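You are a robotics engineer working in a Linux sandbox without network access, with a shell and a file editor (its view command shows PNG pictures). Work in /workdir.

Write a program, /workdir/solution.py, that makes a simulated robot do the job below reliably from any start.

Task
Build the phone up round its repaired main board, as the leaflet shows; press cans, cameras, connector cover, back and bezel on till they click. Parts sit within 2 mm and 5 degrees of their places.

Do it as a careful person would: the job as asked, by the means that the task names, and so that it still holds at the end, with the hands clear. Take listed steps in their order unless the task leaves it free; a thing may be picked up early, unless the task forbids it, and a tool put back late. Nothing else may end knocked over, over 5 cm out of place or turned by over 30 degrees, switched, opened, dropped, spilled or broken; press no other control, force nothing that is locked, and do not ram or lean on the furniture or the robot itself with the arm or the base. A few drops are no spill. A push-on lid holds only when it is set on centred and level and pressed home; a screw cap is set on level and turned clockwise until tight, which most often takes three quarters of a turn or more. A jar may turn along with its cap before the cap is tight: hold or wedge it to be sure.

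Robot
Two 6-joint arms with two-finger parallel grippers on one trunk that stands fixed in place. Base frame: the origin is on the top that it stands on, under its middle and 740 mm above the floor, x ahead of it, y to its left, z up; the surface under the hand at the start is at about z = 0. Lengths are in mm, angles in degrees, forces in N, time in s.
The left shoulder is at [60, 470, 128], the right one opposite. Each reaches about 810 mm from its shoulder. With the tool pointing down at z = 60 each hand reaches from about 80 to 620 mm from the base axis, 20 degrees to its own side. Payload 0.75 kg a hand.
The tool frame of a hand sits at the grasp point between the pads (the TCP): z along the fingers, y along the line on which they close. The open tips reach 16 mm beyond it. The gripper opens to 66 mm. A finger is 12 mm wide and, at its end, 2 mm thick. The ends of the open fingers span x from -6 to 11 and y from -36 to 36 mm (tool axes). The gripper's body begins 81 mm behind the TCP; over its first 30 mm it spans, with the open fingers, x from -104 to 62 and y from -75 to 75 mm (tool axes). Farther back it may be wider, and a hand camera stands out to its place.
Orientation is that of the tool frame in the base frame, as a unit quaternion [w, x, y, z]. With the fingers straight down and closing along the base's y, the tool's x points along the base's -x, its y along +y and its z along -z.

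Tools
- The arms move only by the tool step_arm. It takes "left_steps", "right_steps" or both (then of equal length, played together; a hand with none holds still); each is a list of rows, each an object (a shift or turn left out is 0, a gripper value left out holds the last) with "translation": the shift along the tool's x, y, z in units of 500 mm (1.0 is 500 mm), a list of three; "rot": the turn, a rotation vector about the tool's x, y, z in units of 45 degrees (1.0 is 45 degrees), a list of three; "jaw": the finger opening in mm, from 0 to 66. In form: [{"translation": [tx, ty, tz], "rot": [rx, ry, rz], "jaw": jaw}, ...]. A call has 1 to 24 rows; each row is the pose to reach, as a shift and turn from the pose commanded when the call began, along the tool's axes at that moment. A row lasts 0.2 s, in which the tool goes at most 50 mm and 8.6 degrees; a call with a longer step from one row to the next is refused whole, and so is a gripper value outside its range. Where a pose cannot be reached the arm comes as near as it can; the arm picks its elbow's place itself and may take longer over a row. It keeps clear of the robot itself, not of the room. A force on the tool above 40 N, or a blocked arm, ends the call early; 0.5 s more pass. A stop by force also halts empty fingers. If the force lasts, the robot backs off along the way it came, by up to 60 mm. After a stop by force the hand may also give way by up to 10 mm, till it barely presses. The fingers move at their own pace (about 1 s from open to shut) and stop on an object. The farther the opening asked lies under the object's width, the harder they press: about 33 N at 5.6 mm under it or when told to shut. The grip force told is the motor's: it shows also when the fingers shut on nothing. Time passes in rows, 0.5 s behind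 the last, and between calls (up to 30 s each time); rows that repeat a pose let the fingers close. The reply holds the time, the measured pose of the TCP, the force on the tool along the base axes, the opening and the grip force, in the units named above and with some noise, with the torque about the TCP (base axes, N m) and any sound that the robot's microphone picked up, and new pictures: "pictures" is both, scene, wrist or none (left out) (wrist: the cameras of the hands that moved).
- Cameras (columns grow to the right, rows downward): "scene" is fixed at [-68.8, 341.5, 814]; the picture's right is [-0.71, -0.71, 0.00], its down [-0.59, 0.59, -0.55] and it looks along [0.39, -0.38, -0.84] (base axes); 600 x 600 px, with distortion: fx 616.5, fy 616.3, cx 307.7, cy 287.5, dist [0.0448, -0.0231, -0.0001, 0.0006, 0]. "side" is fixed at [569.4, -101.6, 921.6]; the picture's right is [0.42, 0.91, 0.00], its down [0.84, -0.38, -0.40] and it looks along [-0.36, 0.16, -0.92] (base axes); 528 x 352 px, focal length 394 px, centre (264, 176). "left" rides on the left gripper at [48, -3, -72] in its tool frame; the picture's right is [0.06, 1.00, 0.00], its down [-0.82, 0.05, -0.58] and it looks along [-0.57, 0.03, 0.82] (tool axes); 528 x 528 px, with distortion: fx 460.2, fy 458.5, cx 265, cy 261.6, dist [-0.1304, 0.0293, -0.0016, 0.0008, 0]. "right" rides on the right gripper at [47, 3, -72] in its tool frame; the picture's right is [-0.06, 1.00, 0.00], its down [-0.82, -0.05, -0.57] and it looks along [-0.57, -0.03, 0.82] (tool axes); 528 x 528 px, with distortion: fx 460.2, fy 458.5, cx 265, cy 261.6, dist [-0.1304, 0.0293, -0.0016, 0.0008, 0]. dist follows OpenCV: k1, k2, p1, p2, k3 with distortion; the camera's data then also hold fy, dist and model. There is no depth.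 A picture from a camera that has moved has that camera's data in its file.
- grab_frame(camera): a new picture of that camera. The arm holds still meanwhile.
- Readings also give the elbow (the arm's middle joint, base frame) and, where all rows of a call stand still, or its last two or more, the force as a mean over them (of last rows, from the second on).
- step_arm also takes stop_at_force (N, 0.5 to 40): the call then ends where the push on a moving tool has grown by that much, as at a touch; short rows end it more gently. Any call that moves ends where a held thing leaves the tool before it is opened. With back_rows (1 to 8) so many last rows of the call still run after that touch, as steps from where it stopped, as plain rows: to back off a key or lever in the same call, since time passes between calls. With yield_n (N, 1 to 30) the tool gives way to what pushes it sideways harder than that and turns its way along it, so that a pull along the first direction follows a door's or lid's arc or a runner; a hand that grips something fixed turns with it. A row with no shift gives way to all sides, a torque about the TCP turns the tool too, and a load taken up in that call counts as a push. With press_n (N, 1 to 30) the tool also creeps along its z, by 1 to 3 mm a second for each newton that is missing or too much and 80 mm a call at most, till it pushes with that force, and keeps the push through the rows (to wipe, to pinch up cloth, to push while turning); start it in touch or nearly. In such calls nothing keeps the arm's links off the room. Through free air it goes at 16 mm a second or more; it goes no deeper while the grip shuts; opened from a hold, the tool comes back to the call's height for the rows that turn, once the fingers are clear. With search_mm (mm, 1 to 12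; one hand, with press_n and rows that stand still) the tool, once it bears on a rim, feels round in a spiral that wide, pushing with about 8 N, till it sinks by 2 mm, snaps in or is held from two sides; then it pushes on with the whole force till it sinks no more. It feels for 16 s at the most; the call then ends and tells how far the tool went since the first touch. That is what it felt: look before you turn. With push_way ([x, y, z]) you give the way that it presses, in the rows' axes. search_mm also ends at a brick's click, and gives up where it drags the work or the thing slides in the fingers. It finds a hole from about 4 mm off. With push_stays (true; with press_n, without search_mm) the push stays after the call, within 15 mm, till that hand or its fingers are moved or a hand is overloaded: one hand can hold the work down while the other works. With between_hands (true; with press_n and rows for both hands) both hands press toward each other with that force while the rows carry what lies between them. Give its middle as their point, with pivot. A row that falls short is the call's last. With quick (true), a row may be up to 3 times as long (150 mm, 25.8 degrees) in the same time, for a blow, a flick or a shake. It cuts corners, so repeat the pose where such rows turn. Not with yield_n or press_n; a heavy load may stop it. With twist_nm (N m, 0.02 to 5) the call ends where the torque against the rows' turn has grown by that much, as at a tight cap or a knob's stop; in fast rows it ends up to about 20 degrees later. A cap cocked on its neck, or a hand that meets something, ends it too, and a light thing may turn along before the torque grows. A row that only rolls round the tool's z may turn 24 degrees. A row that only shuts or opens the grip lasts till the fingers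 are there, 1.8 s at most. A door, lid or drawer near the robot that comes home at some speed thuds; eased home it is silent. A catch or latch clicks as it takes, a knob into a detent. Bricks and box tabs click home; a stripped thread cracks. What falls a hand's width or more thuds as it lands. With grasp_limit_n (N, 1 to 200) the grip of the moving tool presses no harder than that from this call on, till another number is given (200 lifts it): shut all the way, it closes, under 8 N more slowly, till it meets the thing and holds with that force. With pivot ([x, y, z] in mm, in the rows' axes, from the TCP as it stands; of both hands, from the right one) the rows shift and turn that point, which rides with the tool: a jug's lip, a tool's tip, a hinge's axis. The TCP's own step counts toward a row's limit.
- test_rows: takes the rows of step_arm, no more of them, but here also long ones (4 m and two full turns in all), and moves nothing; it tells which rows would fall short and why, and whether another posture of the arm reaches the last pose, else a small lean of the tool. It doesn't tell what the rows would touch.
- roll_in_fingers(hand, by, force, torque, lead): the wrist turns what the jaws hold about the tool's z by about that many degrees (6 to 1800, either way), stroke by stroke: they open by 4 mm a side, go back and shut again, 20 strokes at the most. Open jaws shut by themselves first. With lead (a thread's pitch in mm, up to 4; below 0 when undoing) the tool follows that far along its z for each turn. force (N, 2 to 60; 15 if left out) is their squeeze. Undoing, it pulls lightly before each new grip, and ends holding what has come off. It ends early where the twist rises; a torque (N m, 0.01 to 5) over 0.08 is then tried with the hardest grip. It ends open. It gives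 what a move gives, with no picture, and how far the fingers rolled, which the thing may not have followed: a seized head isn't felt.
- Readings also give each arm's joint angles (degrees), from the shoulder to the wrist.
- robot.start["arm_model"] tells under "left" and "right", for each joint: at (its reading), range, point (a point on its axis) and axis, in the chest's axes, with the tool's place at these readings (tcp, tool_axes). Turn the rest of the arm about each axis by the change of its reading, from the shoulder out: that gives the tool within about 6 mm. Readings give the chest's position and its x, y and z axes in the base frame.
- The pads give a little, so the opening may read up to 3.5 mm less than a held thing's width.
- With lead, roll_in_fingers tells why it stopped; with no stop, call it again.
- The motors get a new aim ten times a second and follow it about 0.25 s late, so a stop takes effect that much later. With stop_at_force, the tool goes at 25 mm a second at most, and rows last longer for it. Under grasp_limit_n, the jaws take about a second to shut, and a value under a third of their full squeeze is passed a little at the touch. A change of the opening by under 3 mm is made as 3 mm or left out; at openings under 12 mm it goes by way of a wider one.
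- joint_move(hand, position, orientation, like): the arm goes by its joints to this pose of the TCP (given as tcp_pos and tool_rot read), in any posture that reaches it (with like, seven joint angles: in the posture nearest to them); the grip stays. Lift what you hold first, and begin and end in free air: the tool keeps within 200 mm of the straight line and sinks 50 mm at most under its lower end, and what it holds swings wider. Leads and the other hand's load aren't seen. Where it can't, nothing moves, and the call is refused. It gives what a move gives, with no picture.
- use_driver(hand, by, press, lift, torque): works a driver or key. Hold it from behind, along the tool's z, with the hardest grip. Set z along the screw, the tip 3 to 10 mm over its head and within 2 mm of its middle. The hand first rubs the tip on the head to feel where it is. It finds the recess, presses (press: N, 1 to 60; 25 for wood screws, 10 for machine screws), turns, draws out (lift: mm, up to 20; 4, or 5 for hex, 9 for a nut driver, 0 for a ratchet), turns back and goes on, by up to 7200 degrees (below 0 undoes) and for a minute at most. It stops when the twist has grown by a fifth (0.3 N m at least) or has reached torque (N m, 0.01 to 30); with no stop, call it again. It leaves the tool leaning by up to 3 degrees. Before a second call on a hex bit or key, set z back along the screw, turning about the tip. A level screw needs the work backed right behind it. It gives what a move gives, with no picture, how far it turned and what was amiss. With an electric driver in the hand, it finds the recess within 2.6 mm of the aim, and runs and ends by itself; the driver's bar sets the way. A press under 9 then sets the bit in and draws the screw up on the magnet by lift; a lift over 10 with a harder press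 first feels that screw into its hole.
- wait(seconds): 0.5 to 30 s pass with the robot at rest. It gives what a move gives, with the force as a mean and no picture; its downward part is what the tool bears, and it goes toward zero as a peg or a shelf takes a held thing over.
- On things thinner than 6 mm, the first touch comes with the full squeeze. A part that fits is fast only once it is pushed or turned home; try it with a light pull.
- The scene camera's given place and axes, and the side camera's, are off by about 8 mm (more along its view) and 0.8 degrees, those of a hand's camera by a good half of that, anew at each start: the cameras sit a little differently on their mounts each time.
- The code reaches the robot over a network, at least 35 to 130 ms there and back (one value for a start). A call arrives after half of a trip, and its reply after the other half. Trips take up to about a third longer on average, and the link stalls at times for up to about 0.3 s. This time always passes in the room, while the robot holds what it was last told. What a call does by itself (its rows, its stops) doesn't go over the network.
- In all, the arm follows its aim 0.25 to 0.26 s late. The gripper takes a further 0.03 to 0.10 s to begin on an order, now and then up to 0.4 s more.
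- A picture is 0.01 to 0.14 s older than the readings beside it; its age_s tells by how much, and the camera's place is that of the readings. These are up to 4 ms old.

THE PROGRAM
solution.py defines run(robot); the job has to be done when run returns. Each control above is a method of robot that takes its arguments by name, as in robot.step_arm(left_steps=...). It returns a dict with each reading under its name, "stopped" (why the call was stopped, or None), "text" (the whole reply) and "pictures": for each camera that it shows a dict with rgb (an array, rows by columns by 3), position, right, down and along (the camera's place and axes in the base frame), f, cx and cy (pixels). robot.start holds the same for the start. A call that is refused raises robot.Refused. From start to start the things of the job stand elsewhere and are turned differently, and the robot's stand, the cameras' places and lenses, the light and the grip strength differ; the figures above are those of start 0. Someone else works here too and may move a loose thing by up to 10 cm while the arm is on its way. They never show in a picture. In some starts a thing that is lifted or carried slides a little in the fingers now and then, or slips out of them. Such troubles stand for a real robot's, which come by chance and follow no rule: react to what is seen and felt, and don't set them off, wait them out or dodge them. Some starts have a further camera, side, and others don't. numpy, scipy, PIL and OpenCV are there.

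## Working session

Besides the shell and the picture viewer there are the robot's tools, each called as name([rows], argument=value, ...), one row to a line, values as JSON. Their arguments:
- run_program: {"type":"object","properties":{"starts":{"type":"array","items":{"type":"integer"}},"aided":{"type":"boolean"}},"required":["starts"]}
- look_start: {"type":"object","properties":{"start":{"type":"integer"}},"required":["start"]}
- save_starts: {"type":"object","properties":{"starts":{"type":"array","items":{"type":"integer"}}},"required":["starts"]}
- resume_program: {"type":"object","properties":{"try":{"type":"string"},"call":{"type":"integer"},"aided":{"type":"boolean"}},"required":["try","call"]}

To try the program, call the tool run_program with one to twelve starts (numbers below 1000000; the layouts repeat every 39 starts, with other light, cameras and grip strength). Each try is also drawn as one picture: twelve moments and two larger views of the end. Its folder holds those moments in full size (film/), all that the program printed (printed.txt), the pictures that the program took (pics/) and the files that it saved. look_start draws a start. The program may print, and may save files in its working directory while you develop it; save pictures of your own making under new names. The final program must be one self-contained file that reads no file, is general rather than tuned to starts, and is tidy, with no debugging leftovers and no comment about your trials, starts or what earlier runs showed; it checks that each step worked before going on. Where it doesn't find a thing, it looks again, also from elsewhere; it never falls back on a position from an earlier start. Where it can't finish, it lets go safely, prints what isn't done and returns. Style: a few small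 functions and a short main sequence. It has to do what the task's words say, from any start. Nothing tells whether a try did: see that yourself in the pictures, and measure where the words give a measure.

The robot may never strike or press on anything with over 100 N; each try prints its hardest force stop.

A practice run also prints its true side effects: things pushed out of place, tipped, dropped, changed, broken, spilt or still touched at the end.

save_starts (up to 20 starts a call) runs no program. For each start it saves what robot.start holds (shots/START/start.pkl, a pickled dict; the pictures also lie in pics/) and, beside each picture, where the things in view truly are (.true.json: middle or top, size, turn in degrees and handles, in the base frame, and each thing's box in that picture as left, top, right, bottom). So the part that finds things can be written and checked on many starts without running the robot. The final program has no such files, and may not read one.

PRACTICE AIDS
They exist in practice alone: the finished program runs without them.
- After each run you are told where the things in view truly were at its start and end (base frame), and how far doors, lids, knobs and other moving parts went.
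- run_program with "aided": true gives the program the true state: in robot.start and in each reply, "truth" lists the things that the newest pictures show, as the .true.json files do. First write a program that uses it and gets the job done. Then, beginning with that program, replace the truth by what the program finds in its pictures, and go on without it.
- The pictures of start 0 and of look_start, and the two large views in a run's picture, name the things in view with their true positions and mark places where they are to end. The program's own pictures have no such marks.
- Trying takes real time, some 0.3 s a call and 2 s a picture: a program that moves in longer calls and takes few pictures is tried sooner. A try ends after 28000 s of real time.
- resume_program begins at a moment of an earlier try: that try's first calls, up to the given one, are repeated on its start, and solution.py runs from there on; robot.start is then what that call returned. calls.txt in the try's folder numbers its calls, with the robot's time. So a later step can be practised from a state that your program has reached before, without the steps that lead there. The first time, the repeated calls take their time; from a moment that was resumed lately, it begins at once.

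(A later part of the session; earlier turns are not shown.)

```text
truly, at the start (base frame, mm): repaired main board middle [165.0, 200.0, 16.0], turned -70.0 degrees; phone earpiece middle [307.0, 164.0, 15.0], turned -70.0 degrees; coin motor middle [193.0, 125.0, 15.0], turned -70.0 degrees; loudspeaker box middle [328.0, 265.0, 16.0], turned -70.0 degrees; small charging board middle [352.0, 200.0, 15.0], turned -70.0 degrees; flat phone battery middle [182.0, -208.0, 15.0], turned -57.0 degrees; charging coil plate middle [249.0, -165.0, 13.0], turned -57.0 degrees; sim card carrier middle [314.0, -109.0, 15.0], turned -57.0 degrees; large shield can middle [223.0, 232.0, 14.0], turned -70.0 degrees; small shield can middle [238.0, 190.0, 14.0], turned -70.0 degrees; connector cover middle [255.0, 145.0, 14.0], turned -70.0 degrees; large camera middle [274.0, 251.0, 15.0], turned -70.0 degrees; small camera middle [290.0, 209.0, 15.0], turned -70.0 degrees; teal phone back middle [275.0, -261.0, 14.0], turned -57.0 degrees; camera bezel middle [357.0, -167.0, 14.0], turned -57.0 degrees; open phone frame middle [358.0, 0.0, 27.0], turned -90.0 degrees
truly, at the end (base frame, mm): repaired main board middle [165.0, 200.0, 16.0], turned -70.0 degrees; phone earpiece middle [307.0, 164.0, 15.0], turned -70.0 degrees; coin motor middle [193.0, 125.0, 15.0], turned -70.0 degrees; loudspeaker box middle [328.0, 265.0, 16.0], turned -70.0 degrees; small charging board middle [352.0, 200.0, 15.0], turned -70.0 degrees; flat phone battery middle [351.0, 0.0, 27.0], turned -90.0 degrees; charging coil plate middle [351.0, 0.0, 30.0], turned -90.0 degrees; sim card carrier middle [314.0, -109.0, 15.0], turned -57.0 degrees; large shield can middle [223.0, 232.0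, 14.0], turned -70.0 degrees; small shield can middle [238.0, 190.0, 14.0], turned -70.0 degrees; connector cover middle [255.0, 145.0, 14.0], turned -70.0 degrees; large camera middle [274.0, 251.0, 15.0], turned -70.0 degrees; small camera middle [290.0, 209.0, 15.0], turned -70.0 degrees; teal phone back middle [358.0, 0.0, 32.0], turned -90.0 degrees; camera bezel middle [357.0, -167.0, 14.0], turned -57.0 degrees; small heat pad middle [275.0, -503.0, 10.0], turned -90.0 degrees
DONE battery t=111 [-0.02  0.25 -0.2   0.26  0.11 -0.07] [([352.0, 0.0, 27.0], -90.0, 0)]
BAD placed coil plate on battery [-0.93 -0.14  0.14  1.17 -0.34 -0.71]
SET coil plate [0.36 1.89 0.   0.   0.   0.99] [-0.57  1.74  0.74  1.17 -0.33  0.28] [([354.0, 0.0, 30.0], -90.0, 2)]
rub [-5.22 -0.86] [-3.4   0.9  -2.57]
drag [7] coil plate left [-0.57  1.74  0.74  1.17 -0.33  0.28] -> [-0.04 -0.8  -0.29 -0.55 -0.28  1.77] t=176-229 [([351.0, 0.0, 30.0], -90.0, 0)]
DONE coil plate t=229 [-0.04 -0.8  -0.29 -0.55 -0.28  1.77] [([351.0, 0.0, 30.0], -90.0, 0)]
SET back [-0.51  0.94  0.    0.    0.    0.3 ] [ 0.11 -0.12  0.74  0.11 -0.2   0.42] [([357.0, 0.0, 33.0], -90.0, 0)]
DONE back t=333 [ 0.  0. -0.  0.  0. -0.] [([358.0, 0.0, 32.0], -90.0, 0)]
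The phone is built up.

start 23: the program ran to its end; ended at 671 s after 437 calls; force stops 0; side effects: none; picture: runs/045_start23/film.png
truly, at the start (base frame, mm): repaired main board middle [169.0, 204.0, 16.0], turned -108.0 degrees; phone earpiece middle [258.0, 88.0, 15.0], turned -108.0 degrees; coin motor middle [145.0, 127.0, 15.0], turned -108.0 degrees; loudspeaker box middle [338.0, 155.0, 16.0], turned -108.0 degrees; small charging board middle [316.0, 88.0, 15.0], turned -108.0 degrees; flat phone battery middle [259.0, -178.0, 15.0], turned -93.0 degrees; charging coil plate middle [339.0, -182.0, 13.0], turned -93.0 degrees; sim card carrier middle [424.0, -174.0, 15.0], turned -93.0 degrees; large shield can middle [234.0, 193.0, 14.0], turned -108.0 degrees; small shield can middle [221.0, 150.0, 14.0], turned -108.0 degrees; connector cover middle [206.0, 105.0, 14.0], turned -108.0 degrees; large camera middle [287.0, 176.0, 15.0], turned -108.0 degrees; small camera middle [273.0, 133.0, 15.0], turned -108.0 degrees; teal phone back middle [305.0, -275.0, 14.0], turned -93.0 degrees; camera bezel middle [426.0, -246.0, 14.0], turned -93.0 degrees; open phone frame middle [358.0, -50.0, 27.0], turned -90.0 degrees
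truly, at the end (base frame, mm): repaired main board middle [169.0, 204.0, 16.0], turned -108.0 degrees; phone earpiece middle [258.0, 88.0, 15.0], turned -108.0 degrees; coin motor middle [145.0, 127.0, 15.0], turned -108.0 degrees; loudspeaker box middle [338.0, 155.0, 16.0], turned -108.0 degrees; small charging board middle [316.0, 88.0, 15.0], turned -108.0 degrees; flat phone battery middle [352.0, -50.0, 27.0], turned -90.0 degrees; charging coil plate middle [352.0, -50.0, 30.0], turned -90.0 degrees; sim card carrier middle [424.0, -174.0, 15.0], turned -93.0 degrees; large shield can middle [234.0, 193.0, 14.0], turned -108.0 degrees; small shield can middle [221.0, 150.0, 14.0], turned -108.0 degrees; connector cover middle [206.0, 105.0, 14.0], turned -108.0 degrees; large camera middle [287.0, 176.0, 15.0], turned -108.0 degrees; small camera middle [273.0, 133.0, 15.0], turned -108.0 degrees; teal phone back middle [358.0, -50.0, 32.0], turned -90.0 degrees; camera bezel middle [426.0, -246.0, 14.0], turned -93.0 degrees; wide parts board middle [337.0, -232.0, 7.0], turned -93.0 degrees
DONE battery t=115 [-0.64 -0.38 -0.76 -0.08  0.61  0.19] [([351.0, -50.0, 27.0], -90.0, 0)]
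BAD placed coil plate on battery [-0.19 -0.04  0.52  1.2  -0.24  0.1 ]
SET coil plate [ 0.34  1.45  0.    0.    0.   -1.1 ] [ 0.15  1.41  1.12  1.2  -0.25 -1.01] [([352.0, -50.0, 30.0], -91.0, 2)]
rub [-4.65 -0.14] [-5.62 -1.13 -1.07]
drag [2] coil plate right [ 0.15  1.41  1.12  1.2  -0.25 -1.01] -> [ 0.46  0.42  0.17  0.27 -0.47 -0.61] t=166-210 [([352.0, -50.0, 30.0], -90.0, 0)]
DONE coil plate t=210 [ 0.46  0.42  0.17  0.27 -0.47 -0.61] [([352.0, -50.0, 30.0], -90.0, 0)]
BAD placed back on frame [-0.31  0.03  0.81  0.01 -0.18 -0.12]
SET back [-2.1  -1.69  0.    0.    0.   -1.9 ] [-2.41 -1.65  1.01  0.01 -0.18 -2.02] [([356.0, -48.0, 33.0], -92.0, 0)]
rub [-30.3   -2.33] [-32.15  -3.82  -0.6 ]
back: the back is not where it should be
confirm back False [335. -51.  32.] -> [335.8 -49.5  32.5] tilt 1 t=356
confirm back True [359. -50.  32.] -> [358.5 -49.9  32. ] tilt 1 t=370
rub [-25.63  -1.63] [-26.14  -1.82  -0.17]
BAD dragged back right [ -0.56 -28.25  -0.43   1.01  -1.27  -0.52]
drag [2] back right [-0.85 -5.99  0.02  0.83  0.71 -1.08] -> [ -0.56 -28.25  -0.43   1.01  -1.27  -0.52] t=370-423 [([348.0, -50.0, 33.0], -90.0, 1)]
back: the back is not where it should be
confirm back False [336. -50.  32.] -> [337.9 -50.1  32.3] tilt 1 t=455
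confirm back True [354. -50.  32.] -> [353.8 -50.2  31.7] tilt 1 t=468
rub [-20.96   0.63] [-22.33   0.34   3.2 ]
back: the back is not where it should be
confirm back False [334. -50.  32.] -> [334.2 -39.7  32.5] tilt 1 t=548
confirm back True [348. -41.  32.] -> [348.2 -40.5  32.1] tilt 0 t=562
grip back right [ -0.   -28.88  -2.36] yaw -90 lean 0 frame
DONE back t=666 [ 0. -0. -0.  0.  0.  0.] [([358.0, -50.0, 32.0], -90.0, 0)]
The phone is built up.

start 24: the program ran to its end; ended at 1406 s after 949 calls; force stops 0; side effects: none; picture: runs/045_start24/film.png
truly, at the start (base frame, mm): repaired main board middle [184.0, 196.0, 16.0], turned -106.0 degrees; phone earpiece middle [277.0, 84.0, 15.0], turned -106.0 degrees; coin motor middle [162.0, 119.0, 15.0], turned -106.0 degrees; loudspeaker box middle [354.0, 154.0, 16.0], turned -106.0 degrees; small charging board middle [335.0, 87.0, 15.0], turned -106.0 degrees; flat phone battery middle [188.0, -193.0, 15.0], turned -98.0 degrees; charging coil plate middle [267.0, -205.0, 13.0], turned -98.0 degrees; sim card carrier middle [353.0, -206.0, 15.0], turned -98.0 degrees; large shield can middle [249.0, 188.0, 14.0], turned -106.0 degrees; small shield can middle [237.0, 145.0, 14.0], turned -106.0 degrees; connector cover middle [224.0, 99.0, 14.0], turned -106.0 degrees; large camera middle [302.0, 174.0, 15.0], turned -106.0 degrees; small camera middle [290.0, 130.0, 15.0], turned -106.0 degrees; teal phone back middle [224.0, -295.0, 14.0], turned -98.0 degrees; camera bezel middle [347.0, -278.0, 14.0], turned -98.0 degrees; open phone frame middle [308.0, -50.0, 27.0], turned -90.0 degrees
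truly, at the end (base frame, mm): repaired main board middle [184.0, 196.0, 16.0], turned -106.0 degrees; phone earpiece middle [277.0, 84.0, 15.0], turned -106.0 degrees; coin motor middle [162.0, 119.0, 15.0], turned -106.0 degrees; loudspeaker box middle [354.0, 154.0, 16.0], turned -106.0 degrees; small charging board middle [335.0, 87.0, 15.0], turned -106.0 degrees; flat phone battery middle [301.0, -50.0, 27.0], turned -90.0 degrees; charging coil plate middle [301.0, -51.0, 30.0], turned -90.0 degrees; sim card carrier middle [353.0, -206.0, 15.0], turned -98.0 degrees; large shield can middle [249.0, 188.0, 14.0], turned -106.0 degrees; small shield can middle [237.0, 145.0, 14.0], turned -106.0 degrees; connector cover middle [224.0, 99.0, 14.0], turned -106.0 degrees; large camera middle [302.0, 174.0, 15.0], turned -106.0 degrees; small camera middle [290.0, 130.0, 15.0], turned -106.0 degrees; teal phone back middle [319.0, -51.0, 33.0], turned -90.0 degrees; camera bezel middle [347.0, -278.0, 14.0], turned -98.0 degrees; wide parts board middle [260.0, -255.0, 7.0], turned -98.0 degrees
alse [287. -50.  33.] -> [295.8 -53.7  32.9] tilt 1 t=636
confirm back True [314. -53.  32.] -> [313.8 -53.   33.1] tilt 1 t=649
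rub [-20.93   0.38] [-22.44  -1.14  -1.15]
back: the back is not where it should be
confirm back False [294. -53.  33.] -> [306.  -54.4  36.9] tilt 2 t=721
confirm back True [307. -54.  37.] -> [307.4 -54.1  34.4] tilt 2 t=733
grip back right [ -0.   -54.15  -3.05] yaw -90 lean 0 frame
back: stopped in row 5 (right hand): the held thing left the tool
confirm back True [307. -57.  36.] -> [307.3 -56.8  35.3] tilt 2 t=791
BAD placed back on frame [ 0.55  1.71 -0.78 -0.19 -0.68 -0.38]
rub [-33.42   0.73] [-35.34  -0.76  -1.03]
BAD dragged back right [  2.71 -30.77  -0.89   0.55  -1.8   -0.35]
drag [2] back right [ 0.55  1.71 -0.78 -0.19 -0.68 -0.38] -> [  2.71 -30.77  -0.89   0.55  -1.8   -0.35] t=858-906 [([319.0, -58.0, 33.0], -90.0, 0)]
back: the back is not where it should be
confirm back False [303. -53.  35.] -> [301.7 -56.7  35.6] tilt 1 t=940
confirm back True [316. -57.  35.] -> [316.2 -57.1  35.8] tilt 1 t=952
grip back right [ 0.   0.  -0.7] yaw -90 lean 0 frame
regrip back 30.6 [ 4.11 -0.47 -0.06]
back: the back is not where it should be
confirm back True [316. -53.  34.] -> [316.1 -50.5  35.1] tilt 2 t=1014
grip back right [ 0.    0.   -0.24] yaw -90 lean 0 frame
regrip back 0.2 [ 0.58 -0.78  0.19]
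regrip back 0.0 [ 1.2  -0.38 -1.05]
regrip back 30.6 [-0.03 -0.01 -0.47]
back: the back was not gripped
confirm back True [315. -51.  35.] -> [315.8 -50.2  35.1] tilt 2 t=1097
grip back right [ -0.   -28.88  -0.28] yaw -90 lean 0 frame
regrip back 27.4 [0.2  0.06 0.4 ]
regrip back 29.6 [ 0.63 -0.14 -0.17]
regrip back 0.0 [ 1.6  -0.49 -0.65]
back: the back was not gripped
confirm back True [314. -50.  34.] -> [315.5 -49.9  33.7] tilt 1 t=1185
grip back right [ 0.   28.88  0.  ] yaw -90 lean 0 frame
back: stopped in row 6 (right hand): the held thing left the tool
confirm back True [315. -49.  34.] -> [315.6 -49.   34.1] tilt 1 t=1234
grip back right [ 0.   28.88  0.  ] yaw -90 lean 0 frame
regrip back 0.2 [-0.91  0.39  1.31]
regrip back 29.8 [-0.61  0.39  0.14]
regrip back 0.0 [-0.36  0.22  0.33]
back: the back was not gripped
confirm back True [316. -49.  34.] -> [315.8 -49.2  34.1] tilt 0 t=1335
grip back right [0. 0. 0.] yaw -90 lean 0 frame
regrip back 0.2 [ 0.52 -0.41  0.94]
regrip back 0.0 [ 1.06  0.77 -0.85]
regrip back 29.6 [-0.19 -0.21  0.6 ]
back: the back was not gripped
Not done, as the back would not go in: back

start 25: the program ran to its end; ended at 930 s after 648 calls; force stops 0; side effects: none; picture: runs/045_start25/film.png
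truly, at the start (base frame, mm): repaired main board middle [255.0, 249.0, 16.0], turned -110.0 degrees; phone earpiece middle [340.0, 130.0, 15.0], turned -110.0 degrees; coin motor middle [228.0, 173.0, 15.0], turned -110.0 degrees; loudspeaker box middle [422.0, 195.0, 16.0], turned -110.0 degrees; small charging board middle [398.0, 129.0, 15.0], turned -110.0 degrees; flat phone battery middle [260.0, -222.0, 15.0], turned -69.0 degrees; charging coil plate middle [334.0, -193.0, 13.0], turned -69.0 degrees; sim card carrier middle [409.0, -151.0, 15.0], turned -69.0 degrees; large shield can middle [320.0, 236.0, 14.0], turned -110.0 degrees; small shield can middle [305.0, 194.0, 14.0], turned -110.0 degrees; connector cover middle [289.0, 149.0, 14.0], turned -110.0 degrees; large camera middle [372.0, 218.0, 15.0], turned -110.0 degrees; small camera middle [357.0, 175.0, 15.0], turned -110.0 degrees; teal phone back middle [341.0, -293.0, 14.0], turned -69.0 degrees; camera bezel middle [440.0, -216.0, 14.0], turned -69.0 degrees; open phone frame middle [358.0, 0.0, 27.0], turned -90.0 degrees
truly, at the end (base frame, mm): repaired main board middle [255.0, 249.0, 16.0], turned -110.0 degrees; loudspeaker box middle [422.0, 195.0, 16.0], turned -110.0 degrees; small charging board middle [398.0, 129.0, 15.0], turned -110.0 degrees; charging coil plate middle [351.0, 1.0, 30.0], turned -90.0 degrees; sim card carrier middle [409.0, -151.0, 15.0], turned -69.0 degrees; large shield can middle [320.0, 236.0, 14.0], turned -110.0 degrees; small shield can middle [305.0, 194.0, 14.0], turned -110.0 degrees; connector cover middle [289.0, 149.0, 14.0], turned -110.0 degrees; large camera middle [372.0, 218.0, 15.0], turned -110.0 degrees; teal phone back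 middle [358.0, 0.0, 33.0], turned -90.0 degrees; camera bezel middle [440.0, -216.0, 14.0], turned -69.0 degrees; small heat pad middle [275.0, -503.0, 10.0], turned -90.0 degrees; black spacer middle [343.0, -477.0, 10.0], turned -90.0 degrees; thumb nut middle [391.0, -477.0, 12.0], turned -90.0 degrees; wide parts board middle [353.0, -240.0, 7.0], turned -69.0 degrees; black spacer middle [343.0, -522.0, 10.0], turned -90.0 degrees
ck [0.19 1.52 0.   0.   0.   2.25] [-0.06 -0.23  0.97  0.06 -0.23  1.84] [([357.0, 0.0, 33.0], -88.0, 0)]
rub [-31.76   0.07] [-30.52   3.6   -0.66]
BAD dragged back left [ -0.08 -29.05   0.46   0.51  -0.57   0.72]
drag [7] back left [-0.06 -0.23  0.97  0.06 -0.23  1.84] -> [ -0.08 -29.05   0.46   0.51  -0.57   0.72] t=348-412 [([357.0, 0.0, 33.0], -89.0, 0)]
grip back left [ -0.   -54.15  -6.5 ] yaw -90 lean 0 frame
back: the back is not where it should be
confirm back False [332.   2.  32.] -> [344.5   2.5  32.9] tilt 0 t=452
confirm back True [363.   2.  32.] -> [361.3   2.3  32.8] tilt 0 t=467
rub [-20.69   0.92] [-12.9    4.97  -1.4 ]
BAD dragged back left [  1.39 -29.8   -0.67  -0.12   1.82  -0.14]
drag [7] back left [  0.88 -11.08  -0.24  -0.06   0.96   0.45] -> [  1.39 -29.8   -0.67  -0.12   1.82  -0.14] t=467-507 [([358.0, 0.0, 33.0], -90.0, 0)]
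grip back left [ -0.   -54.15  -6.5 ] yaw -90 lean 0 frame
back: the back is not where it should be
confirm back False [343.   2.  32.] -> [341.2   2.9  37.3] tilt 1 t=547
confirm back True [361.   3.  38.] -> [361.1   2.1  34.7] tilt 1 t=561
back: the back cannot be gripped where it lies
confirm back True [361.   2.  35.] -> [361.    2.1  34.2] tilt 1 t=595
back: the back cannot be gripped where it lies
confirm back True [361.   2.  34.] -> [361.1   2.   34.2] tilt 1 t=628
back: the back cannot be gripped where it lies
confirm back True [361.   2.  34.] -> [361.1   1.8  34.1] tilt 1 t=660
back: the back cannot be gripped where it lies
confirm back True [361.   2.  34.] -> [361.2   1.7  34.3] tilt 1 t=693
back: the back cannot be gripped where it lies
confirm back True [361.   2.  34.] -> [361.1   1.8  34.2] tilt 1 t=726
back: the back cannot be gripped where it lies
confirm back True [361.   2.  34.] -> [361.    1.7  34.2] tilt 1 t=759
back: the back cannot be gripped where it lies
confirm back True [361.   2.  34.] -> [361.1   1.7  34.1] tilt 1 t=791
back: the back cannot be gripped where it lies
confirm back True [361.   2.  34.] -> [361.    1.8  34.4] tilt 1 t=823
back: the back cannot be gripped where it lies
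confirm back True [361.   2.  34.] -> [360.9   1.8  34.3] tilt 1 t=855
back: the back cannot be gripped where it lies
confirm back True [361.   2.  34.] -> [361.    1.8  34.2] tilt 1 t=888
back: the back cannot be gripped where it lies
confirm back True [361.   2.  34.] -> [361.    1.7  34.2] tilt 1 t=921
back: the back cannot be gripped where it lies
Not done, as the back would not go in: back

start 26: the program ran to its end; ended at 390 s after 264 calls; force stops 0; side effects: none; picture: runs/045_start26/film.png
truly, at the start (base frame, mm): repaired main board middle [210.0, 206.0, 16.0], turned -108.0 degrees; phone earpiece middle [299.0, 90.0, 15.0], turned -108.0 degrees; coin motor middle [185.0, 129.0, 15.0], turned -108.0 degrees; loudspeaker box middle [378.0, 157.0, 16.0], turned -108.0 degrees; small charging board middle [356.0, 90.0, 15.0], turned -108.0 degrees; flat phone battery middle [119.0, -212.0, 15.0], turned -86.0 degrees; charging coil plate middle [199.0, -207.0, 13.0], turned -86.0 degrees; sim card carrier middle [283.0, -190.0, 15.0], turned -86.0 degrees; large shield can middle [275.0, 195.0, 14.0], turned -108.0 degrees; small shield can middle [261.0, 152.0, 14.0], turned -108.0 degrees; connector cover middle [246.0, 107.0, 14.0], turned -108.0 degrees; large camera middle [327.0, 178.0, 15.0], turned -108.0 degrees; small camera middle [313.0, 136.0, 15.0], turned -108.0 degrees; teal phone back middle [175.0, -304.0, 14.0], turned -86.0 degrees; camera bezel middle [292.0, -261.0, 14.0], turned -86.0 degrees; small parts board middle [280.0, 146.0, 7.0], turned -108.0 degrees
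truly, at the end (base frame, mm): repaired main board middle [210.0, 206.0, 16.0], turned -108.0 degrees; phone earpiece middle [299.0, 90.0, 15.0], turned -108.0 degrees; coin motor middle [185.0, 129.0, 15.0], turned -108.0 degrees; loudspeaker box middle [378.0, 157.0, 16.0], turned -108.0 degrees; small charging board middle [356.0, 90.0, 15.0], turned -108.0 degrees; flat phone battery middle [301.0, -51.0, 27.0], turned -90.0 degrees; charging coil plate middle [301.0, -51.0, 30.0], turned -90.0 degrees; sim card carrier middle [283.0, -190.0, 15.0], turned -86.0 degrees; large shield can middle [275.0, 195.0, 14.0], turned -108.0 degrees; small shield can middle [261.0, 152.0, 14.0], turned -108.0 degrees; connector cover middle [246.0, 107.0, 14.0], turned -108.0 degrees; large camera middle [327.0, 178.0, 15.0], turned -108.0 degrees; small camera middle [313.0, 136.0, 15.0], turned -108.0 degrees; teal phone back middle [308.0, -50.0, 32.0], turned -90.0 degrees; camera bezel middle [292.0, -261.0, 14.0], turned -86.0 degrees; wide parts board middle [202.0, -257.0, 7.0], turned -86.0 degrees
DONE battery t=102 [-0.05  0.09 -0.29  0.29  0.55 -0.34] [([302.0, -50.0, 27.0], -90.0, 0)]
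BAD placed coil plate on battery [-0.31 -0.19  0.12  0.71 -0.44  1.05]
SET coil plate [ 0.3   1.37  0.    0.    0.   -1.62] [-0.02  1.18  0.72  0.7  -0.45 -0.57] [([303.0, -50.0, 30.0], -91.0, 2)]
rub [-4.35 -0.03] [-3.16 -1.51 -2.45]
drag [7] coil plate right [-0.02  1.18  0.72  0.7  -0.45 -0.57] -> [ 0.25 -0.56 -0.28 -0.15 -0.38  0.85] t=150-190 [([301.0, -51.0, 30.0], -90.0, 0)]
DONE coil plate t=190 [ 0.25 -0.56 -0.28 -0.15 -0.38  0.85] [([301.0, -51.0, 30.0], -90.0, 0)]
BAD placed back on frame [-0.2  -0.01  0.76  0.19  0.26 -0.33]
SET back [ 4.65 -5.22  0.    0.    0.   -4.48] [ 4.45 -5.22  0.96  0.2   0.25 -4.81] [([302.0, -55.0, 33.0], -95.0, 0)]
rub [-26.83   4.5 ] [-22.17   2.07  -0.91]
BAD dragged back right [  2.22 -23.83   0.72   0.56   0.42  -4.07]
drag [7] back right [ 4.45 -5.22  0.96  0.2   0.25 -4.81] -> [  2.22 -23.83   0.72   0.56   0.42  -4.07] t=245-293 [([284.0, -52.0, 33.0], -94.0, 0)]
grip back right [ 0.   28.88 -1.01] yaw -90 lean 0 frame
DONE back t=386 [-0.  0.  0. -0. -0. -0.] [([308.0, -50.0, 32.0], -90.0, 0)]
The phone is built up.

start 27: the program ran to its end; ended at 507 s after 348 calls; force stops 0; side effects: none; picture: runs/045_start27/film.png
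truly, at the start (base frame, mm): repaired main board middle [147.0, 187.0, 16.0], turned -90.0 degrees; phone earpiece middle [268.0, 105.0, 15.0], turned -90.0 degrees; coin motor middle [148.0, 107.0, 15.0], turned -90.0 degrees; loudspeaker box middle [322.0, 194.0, 16.0], turned -90.0 degrees; small charging board middle [323.0, 124.0, 15.0], turned -90.0 degrees; flat phone battery middle [238.0, -161.0, 15.0], turned -101.0 degrees; charging coil plate middle [316.0, -176.0, 13.0], turned -101.0 degrees; sim card carrier middle [402.0, -181.0, 15.0], turned -101.0 degrees; large shield can middle [212.0, 198.0, 14.0], turned -90.0 degrees; small shield can middle [213.0, 153.0, 14.0], turned -90.0 degrees; connector cover middle [213.0, 105.0, 14.0], turned -90.0 degrees; large camera middle [267.0, 198.0, 15.0], turned -90.0 degrees; small camera middle [268.0, 153.0, 15.0], turned -90.0 degrees; teal phone back middle [269.0, -264.0, 14.0], turned -101.0 degrees; camera bezel middle [393.0, -252.0, 14.0], turned -101.0 degrees; open phone frame middle [308.0, -50.0, 27.0], turned -90.0 degrees
truly, at the end (base frame, mm): repaired main board middle [147.0, 187.0, 16.0], turned -90.0 degrees; phone earpiece middle [268.0, 105.0, 15.0], turned -90.0 degrees; coin motor middle [148.0, 107.0, 15.0], turned -90.0 degrees; loudspeaker box middle [322.0, 194.0, 16.0], turned -90.0 degrees; small charging board middle [323.0, 124.0, 15.0], turned -90.0 degrees; flat phone battery middle [301.0, -51.0, 27.0], turned -90.0 degrees; charging coil plate middle [302.0, -50.0, 30.0], turned -90.0 degrees; sim card carrier middle [402.0, -181.0, 15.0], turned -101.0 degrees; large shield can middle [212.0, 198.0, 14.0], turned -90.0 degrees; small shield can middle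 [213.0, 153.0, 14.0], turned -90.0 degrees; connector cover middle [213.0, 105.0, 14.0], turned -90.0 degrees; large camera middle [267.0, 198.0, 15.0], turned -90.0 degrees; small camera middle [268.0, 153.0, 15.0], turned -90.0 degrees; teal phone back middle [308.0, -50.0, 32.0], turned -90.0 degrees; camera bezel middle [393.0, -252.0, 14.0], turned -101.0 degrees; wide parts board middle [307.0, -225.0, 7.0], turned -101.0 degrees
DONE battery t=105 [ 0.17  0.35 -0.03  0.31  0.46 -0.01] [([302.0, -50.0, 27.0], -90.0, 0)]
BAD placed coil plate on battery [-0.06  0.19  0.67 -0.16  0.26 -0.14]
SET coil plate [-2.29  1.84  0.    0.    0.   -1.11] [-2.35  2.03  1.27 -0.16  0.26 -1.25] [([304.0, -48.0, 31.0], -91.0, 0)]
rub [-3.61 -4.39] [-4.15 -6.87 -2.32]
drag [4] coil plate right [-2.35  2.03  1.27 -0.16  0.26 -1.25] -> [ 0.35 -0.01 -0.44 -0.24 -0.28 -0.64] t=164-201 [([302.0, -51.0, 30.0], -90.0, 0)]
DONE coil plate t=201 [ 0.35 -0.01 -0.44 -0.24 -0.28 -0.64] [([302.0, -51.0, 30.0], -90.0, 0)]
BAD placed back on frame [ 0.17  0.04  0.8  -0.07 -0.13  0.06]
SET back [-4.09 -0.43  0.    0.    0.    3.73] [-3.93 -0.38  1.   -0.07 -0.13  3.79] [([307.0, -46.0, 33.0], -86.0, 0)]
rub [-31.44  -4.32] [-33.43  -5.9   -0.29]
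BAD dragged back right [  0.55 -30.49   0.36  -0.41   1.     2.79]
drag [4] back right [-3.93 -0.38  1.   -0.07 -0.13  3.79] -> [  0.55 -30.49   0.36  -0.41   1.     2.79] t=260-305 [([293.0, -50.0, 33.0], -87.0, 0)]
back: the back is not where it should be
confirm back False [285. -49.  32.] -> [285.2 -49.1  31.4] tilt 0 t=334
confirm back True [297. -47.  32.] -> [297.1 -46.9  31.4] tilt 0 t=348
rub [-17.77  -1.04] [-17.64  -2.17  -0.32]
BAD dragged back right [  2.3  -25.82   0.66   0.02   0.49   3.17]
drag [4] back right [ -0.26 -14.54   0.2    0.    -0.     2.62] -> [  2.3  -25.82   0.66   0.02   0.49   3.17] t=348-400 [([282.0, -53.0, 33.0], -87.0, 0)]
grip back right [ 0.    0.   -0.73] yaw -90 lean 0 frame
DONE back t=503 [-0.  0. -0. -0.  0.  0.] [([308.0, -50.0, 32.0], -90.0, 0)]
The phone is built up.

start 28: the program ran to its end; ended at 311 s after 208 calls; force stops 0; side effects: none; picture: runs/045_start28/film.png
truly, at the start (base frame, mm): repaired main board middle [217.0, 177.0, 16.0], turned -87.0 degrees; phone earpiece middle [341.0, 100.0, 15.0], turned -87.0 degrees; coin motor middle [221.0, 97.0, 15.0], turned -87.0 degrees; loudspeaker box middle [391.0, 191.0, 16.0], turned -87.0 degrees; small charging board middle [395.0, 121.0, 15.0], turned -87.0 degrees; flat phone battery middle [206.0, -230.0, 15.0], turned -78.0 degrees; charging coil plate middle [284.0, -214.0, 13.0], turned -78.0 degrees; sim card carrier middle [365.0, -184.0, 15.0], turned -78.0 degrees; large shield can middle [281.0, 190.0, 14.0], turned -87.0 degrees; small shield can middle [283.0, 145.0, 14.0], turned -87.0 degrees; connector cover middle [286.0, 97.0, 14.0], turned -87.0 degrees; large camera middle [336.0, 193.0, 15.0], turned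 -87.0 degrees; small camera middle [338.0, 148.0, 15.0], turned -87.0 degrees; teal phone back middle [275.0, -313.0, 14.0], turned -78.0 degrees; camera bezel middle [385.0, -253.0, 14.0], turned -78.0 degrees; open phone frame middle [308.0, -50.0, 27.0], turned -90.0 degrees
truly, at the end (base frame, mm): repaired main board middle [217.0, 177.0, 16.0], turned -87.0 degrees; phone earpiece middle [341.0, 100.0, 15.0], turned -87.0 degrees; coin motor middle [221.0, 97.0, 15.0], turned -87.0 degrees; loudspeaker box middle [391.0, 191.0, 16.0], turned -87.0 degrees; small charging board middle [395.0, 121.0, 15.0], turned -87.0 degrees; flat phone battery middle [302.0, -50.0, 27.0], turned -90.0 degrees; charging coil plate middle [302.0, -50.0, 30.0], turned -90.0 degrees; sim card carrier middle [365.0, -184.0, 15.0], turned -78.0 degrees; large shield can middle [281.0, 190.0, 14.0], turned -87.0 degrees; small shield can middle [283.0, 145.0, 14.0], turned -87.0 degrees; connector cover middle [286.0, 97.0, 14.0], turned -87.0 degrees; large camera middle [336.0, 193.0, 15.0], turned -87.0 degrees; small camera middle [338.0, 148.0, 15.0], turned -87.0 degrees; teal phone back middle [308.0, -50.0, 32.0], turned -90.0 degrees; camera bezel middle [385.0, -253.0, 14.0], turned -78.0 degrees; wide parts board middle [295.0, -262.0, 7.0], turned -78.0 degrees
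DONE battery t=108 [-0.13  0.24 -0.26 -0.07  0.44 -0.  ] [([302.0, -50.0, 27.0], -90.0, 0)]
BAD placed coil plate on battery [-0.03 -0.11  1.19  0.27 -1.11 -0.46]
SET coil plate [ 4.04 -2.57  0.    0.    0.   -0.96] [ 4.01 -2.69  1.79  0.26 -1.11 -1.42] [([299.0, -54.0, 32.0], -91.0, 2)]
rub [3.56 6.77] [ 4.75  7.59 -3.3 ]
drag [7] coil plate right [ 4.01 -2.69  1.79  0.26 -1.11 -1.42] -> [-0.55  0.27 -0.42 -0.17 -0.05 -0.59] t=161-202 [([302.0, -49.0, 30.0], -90.0, 0)]
DONE coil plate t=202 [-0.55  0.27 -0.42 -0.17 -0.05 -0.59] [([302.0, -49.0, 30.0], -90.0, 0)]
SET back [-0.64  1.01  0.    0.    0.    0.3 ] [ 0.17  0.17  0.85  0.1  -0.17  0.23] [([308.0, -50.0, 33.0], -90.0, 0)]
DONE back t=307 [ 0. -0. -0. -0.  0.  0.] [([308.0, -50.0, 32.0], -90.0, 0)]
The phone is built up.

start 29: the program ran to its end; ended at 317 s after 201 calls; force stops 0; side effects: none; picture: runs/045_start29/film.png
truly, at the start (base frame, mm): repaired main board middle [224.0, 171.0, 16.0], turned -64.0 degrees; phone earpiece middle [368.0, 150.0, 15.0], turned -64.0 degrees; coin motor middle [259.0, 99.0, 15.0], turned -64.0 degrees; loudspeaker box middle [379.0, 253.0, 16.0], turned -64.0 degrees; small charging board middle [410.0, 190.0, 15.0], turned -64.0 degrees; flat phone battery middle [151.0, -149.0, 15.0], turned -93.0 degrees; charging coil plate middle [231.0, -152.0, 13.0], turned -93.0 degrees; sim card carrier middle [316.0, -144.0, 15.0], turned -93.0 degrees; large shield can middle [278.0, 209.0, 14.0], turned -64.0 degrees; small shield can middle [298.0, 168.0, 14.0], turned -64.0 degrees; connector cover middle [319.0, 125.0, 14.0], turned -64.0 degrees; large camera middle [327.0, 233.0, 15.0], turned -64.0 degrees; small camera middle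 [347.0, 193.0, 15.0], turned -64.0 degrees; teal phone back middle [196.0, -246.0, 14.0], turned -93.0 degrees; camera bezel middle [318.0, -216.0, 14.0], turned -93.0 degrees; open phone frame middle [308.0, -50.0, 27.0], turned -90.0 degrees
truly, at the end (base frame, mm): repaired main board middle [224.0, 171.0, 16.0], turned -64.0 degrees; phone earpiece middle [368.0, 150.0, 15.0], turned -64.0 degrees; coin motor middle [259.0, 99.0, 15.0], turned -64.0 degrees; loudspeaker box middle [379.0, 253.0, 16.0], turned -64.0 degrees; small charging board middle [410.0, 190.0, 15.0], turned -64.0 degrees; flat phone battery middle [301.0, -50.0, 27.0], turned -90.0 degrees; charging coil plate middle [301.0, -51.0, 30.0], turned -90.0 degrees; sim card carrier middle [316.0, -144.0, 15.0], turned -93.0 degrees; large shield can middle [278.0, 209.0, 14.0], turned -64.0 degrees; small shield can middle [298.0, 168.0, 14.0], turned -64.0 degrees; connector cover middle [319.0, 125.0, 14.0], turned -64.0 degrees; large camera middle [327.0, 233.0, 15.0], turned -64.0 degrees; small camera middle [347.0, 193.0, 15.0], turned -64.0 degrees; teal phone back middle [308.0, -50.0, 32.0], turned -90.0 degrees; camera bezel middle [318.0, -216.0, 14.0], turned -93.0 degrees; black spacer middle [293.0, -527.0, 10.0], turned -90.0 degrees
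DONE battery t=105 [ 0.03  0.41 -0.32  0.    0.34 -0.02] [([302.0, -50.0, 27.0], -90.0, 0)]
BAD placed coil plate on battery [ 0.57 -0.03  0.06  1.19 -0.17  0.96]
SET coil plate [-0.62  3.94  0.    0.    0.   -1.98] [-0.05  3.9   0.66  1.19 -0.19 -1.01] [([305.0, -50.0, 31.0], -91.0, 2)]
rub [-7.4   0.01] [-7.42 -0.5  -1.82]
drag [2] coil plate right [-0.05  3.9   0.66  1.19 -0.19 -1.01] -> [ 0.02 -0.18 -0.22 -0.04 -0.15 -0.18] t=166-209 [([301.0, -50.0, 30.0], -90.0, 0)]
DONE coil plate t=209 [ 0.02 -0.18 -0.22 -0.04 -0.15 -0.18] [([301.0, -50.0, 30.0], -90.0, 0)]
SET back [-0.45  1.43  0.    0.    0.    0.18] [ 0.09  0.02  0.78  0.19 -0.07 -0.05] [([307.0, -50.0, 33.0], -90.0, 0)]
DONE back t=313 [-0.  0.  0.  0. -0.  0.] [([308.0, -50.0, 32.0], -90.0, 0)]
The phone is built up.

start 33: the program ran to its end; ended at 1240 s after 819 calls; force stops 1, the hardest at 40 N; side effects: none; picture: runs/045_start33/film.png
truly, at the start (base frame, mm): repaired main board middle [238.0, 225.0, 16.0], turned -91.0 degrees; phone earpiece middle [356.0, 139.0, 15.0], turned -91.0 degrees; coin motor middle [236.0, 145.0, 15.0], turned -91.0 degrees; loudspeaker box middle [413.0, 226.0, 16.0], turned -91.0 degrees; small charging board middle [412.0, 156.0, 15.0], turned -91.0 degrees; flat phone battery middle [230.0, -108.0, 15.0], turned -115.0 degrees; charging coil plate middle [302.0, -142.0, 13.0], turned -115.0 degrees; sim card carrier middle [384.0, -168.0, 15.0], turned -115.0 degrees; large shield can middle [304.0, 233.0, 14.0], turned -91.0 degrees; small shield can middle [303.0, 188.0, 14.0], turned -91.0 degrees; connector cover middle [301.0, 140.0, 14.0], turned -91.0 degrees; large camera middle [359.0, 232.0, 15.0], turned -91.0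 degrees; small camera middle [358.0, 187.0, 15.0], turned -91.0 degrees; teal phone back middle [234.0, -215.0, 14.0], turned -115.0 degrees; camera bezel middle [358.0, -235.0, 14.0], turned -115.0 degrees; open phone frame middle [358.0, 0.0, 27.0], turned -90.0 degrees
truly, at the end (base frame, mm): repaired main board middle [238.0, 225.0, 16.0], turned -91.0 degrees; phone earpiece middle [356.0, 139.0, 15.0], turned -91.0 degrees; coin motor middle [236.0, 145.0, 15.0], turned -91.0 degrees; loudspeaker box middle [413.0, 226.0, 16.0], turned -91.0 degrees; small charging board middle [412.0, 156.0, 15.0], turned -91.0 degrees; flat phone battery middle [351.0, 0.0, 27.0], turned -90.0 degrees; charging coil plate middle [351.0, -1.0, 30.0], turned -90.0 degrees; sim card carrier middle [384.0, -168.0, 15.0], turned -115.0 degrees; large shield can middle [304.0, 233.0, 14.0], turned -91.0 degrees; small shield can middle [303.0, 188.0, 14.0], turned -91.0 degrees; connector cover middle [301.0, 140.0, 14.0], turned -91.0 degrees; large camera middle [359.0, 232.0, 15.0], turned -91.0 degrees; small camera middle [358.0, 187.0, 15.0], turned -91.0 degrees; teal phone back middle [358.0, 0.0, 33.0], turned -83.0 degrees; camera bezel middle [358.0, -235.0, 14.0], turned -115.0 degrees; small heat pad middle [275.0, -503.0, 10.0], turned -90.0 degrees
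aw -90 lean 0 frame
regrip back 59.8 [-0.25  0.26  2.22]
regrip back 59.8 [0.26 0.4  2.59]
regrip back 59.8 [-0.83  0.5   2.47]
back: the back was not gripped
confirm back False [341.  -5.  33.] -> [342.2  -4.2  32.8] tilt 0 t=556
confirm back True [360.  -1.  33.] -> [360.   -0.9  32.7] tilt 0 t=571
rub [-23.28   0.69] [-28.78  -0.7   -0.49]
BAD dragged back right [  4.21 -27.82   0.22   0.58  -0.33  12.47]
drag [4] back right [ 0.74 -8.69  0.2   0.    0.    9.9 ] -> [  4.21 -27.82   0.22   0.58  -0.33  12.47] t=571-622 [([357.0, 0.0, 33.0], -75.0, 0)]
grip back left [ -0.   -54.15  -5.64] yaw -90 lean 0 frame
back: the back is not where it should be
confirm back False [342.  -6.  33.] -> [344.2  -5.9  33.2] tilt 1 t=689
confirm back True [360.  -1.  33.] -> [359.9  -1.5  32.9] tilt 1 t=702
grip back left [ 0.   54.15 -4.87] yaw -90 lean 16 frame
back: stopped in row 3 (right hand): the force on the tool passed its limit at 40 N (the readings are from after the stop)
confirm back True [370.  -2.  32.] -> [371.1  -1.7  32.5] tilt 0 t=829
BAD pressed back right [24, 49, 2] [-0.11  1.32 -0.04  0.36 -0.72  0.08]
BAD pressed back right [24, 49, 2] [-0.12  1.18 -0.21  0.45 -0.35  0.1 ]
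rub [-33.52   0.18] [-36.07  -2.16   0.34]
BAD dragged back right [  0.07 -28.21   0.18   0.21   0.18   2.67]
drag [4] back right [-0.12  1.18 -0.21  0.45 -0.35  0.1 ] -> [  0.07 -28.21   0.18   0.21   0.18   2.67] t=910-956 [([357.0, 0.0, 33.0], -87.0, 0)]
grip back left [ -0.   -54.15  -6.5 ] yaw -90 lean 0 frame
back: the back is not where it should be
confirm back False [343.  -2.  33.] -> [344.9  -2.2  32.4] tilt 1 t=1020
confirm back True [361.  -1.  32.] -> [360.5  -1.3  32.3] tilt 1 t=1032
rub [-21.03  -1.1 ] [-22.74  -2.83  -0.11]
BAD dragged back right [  1.58 -27.86   0.08   0.22  -0.06   6.44]
drag [4] back right [ -1.07 -10.89   0.2    0.     0.     2.98] -> [  1.58 -27.86   0.08   0.22  -0.06   6.44] t=1032-1082 [([357.0, 0.0, 33.0], -83.0, 0)]
grip back left [ -0.   -54.15  -6.5 ] yaw -90 lean 0 frame
back: the back is not where it should be
confirm back True [344.  -4.  33.] -> [359.6  -1.9  33.7] tilt 1 t=1126
grip back left [ 0.   28.88  1.  ] yaw -90 lean 16 frame
back: stopped in row 6 (left hand): the held thing left the tool
confirm back True [361.  -2.  33.] -> [360.5  -1.8  32.7] tilt 0 t=1195
grip back right [0.   0.   1.11] yaw -90 lean 8 frame
back: stopped in row 6 (right hand): the held thing left the tool
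Not done, as the back would not go in: back
```

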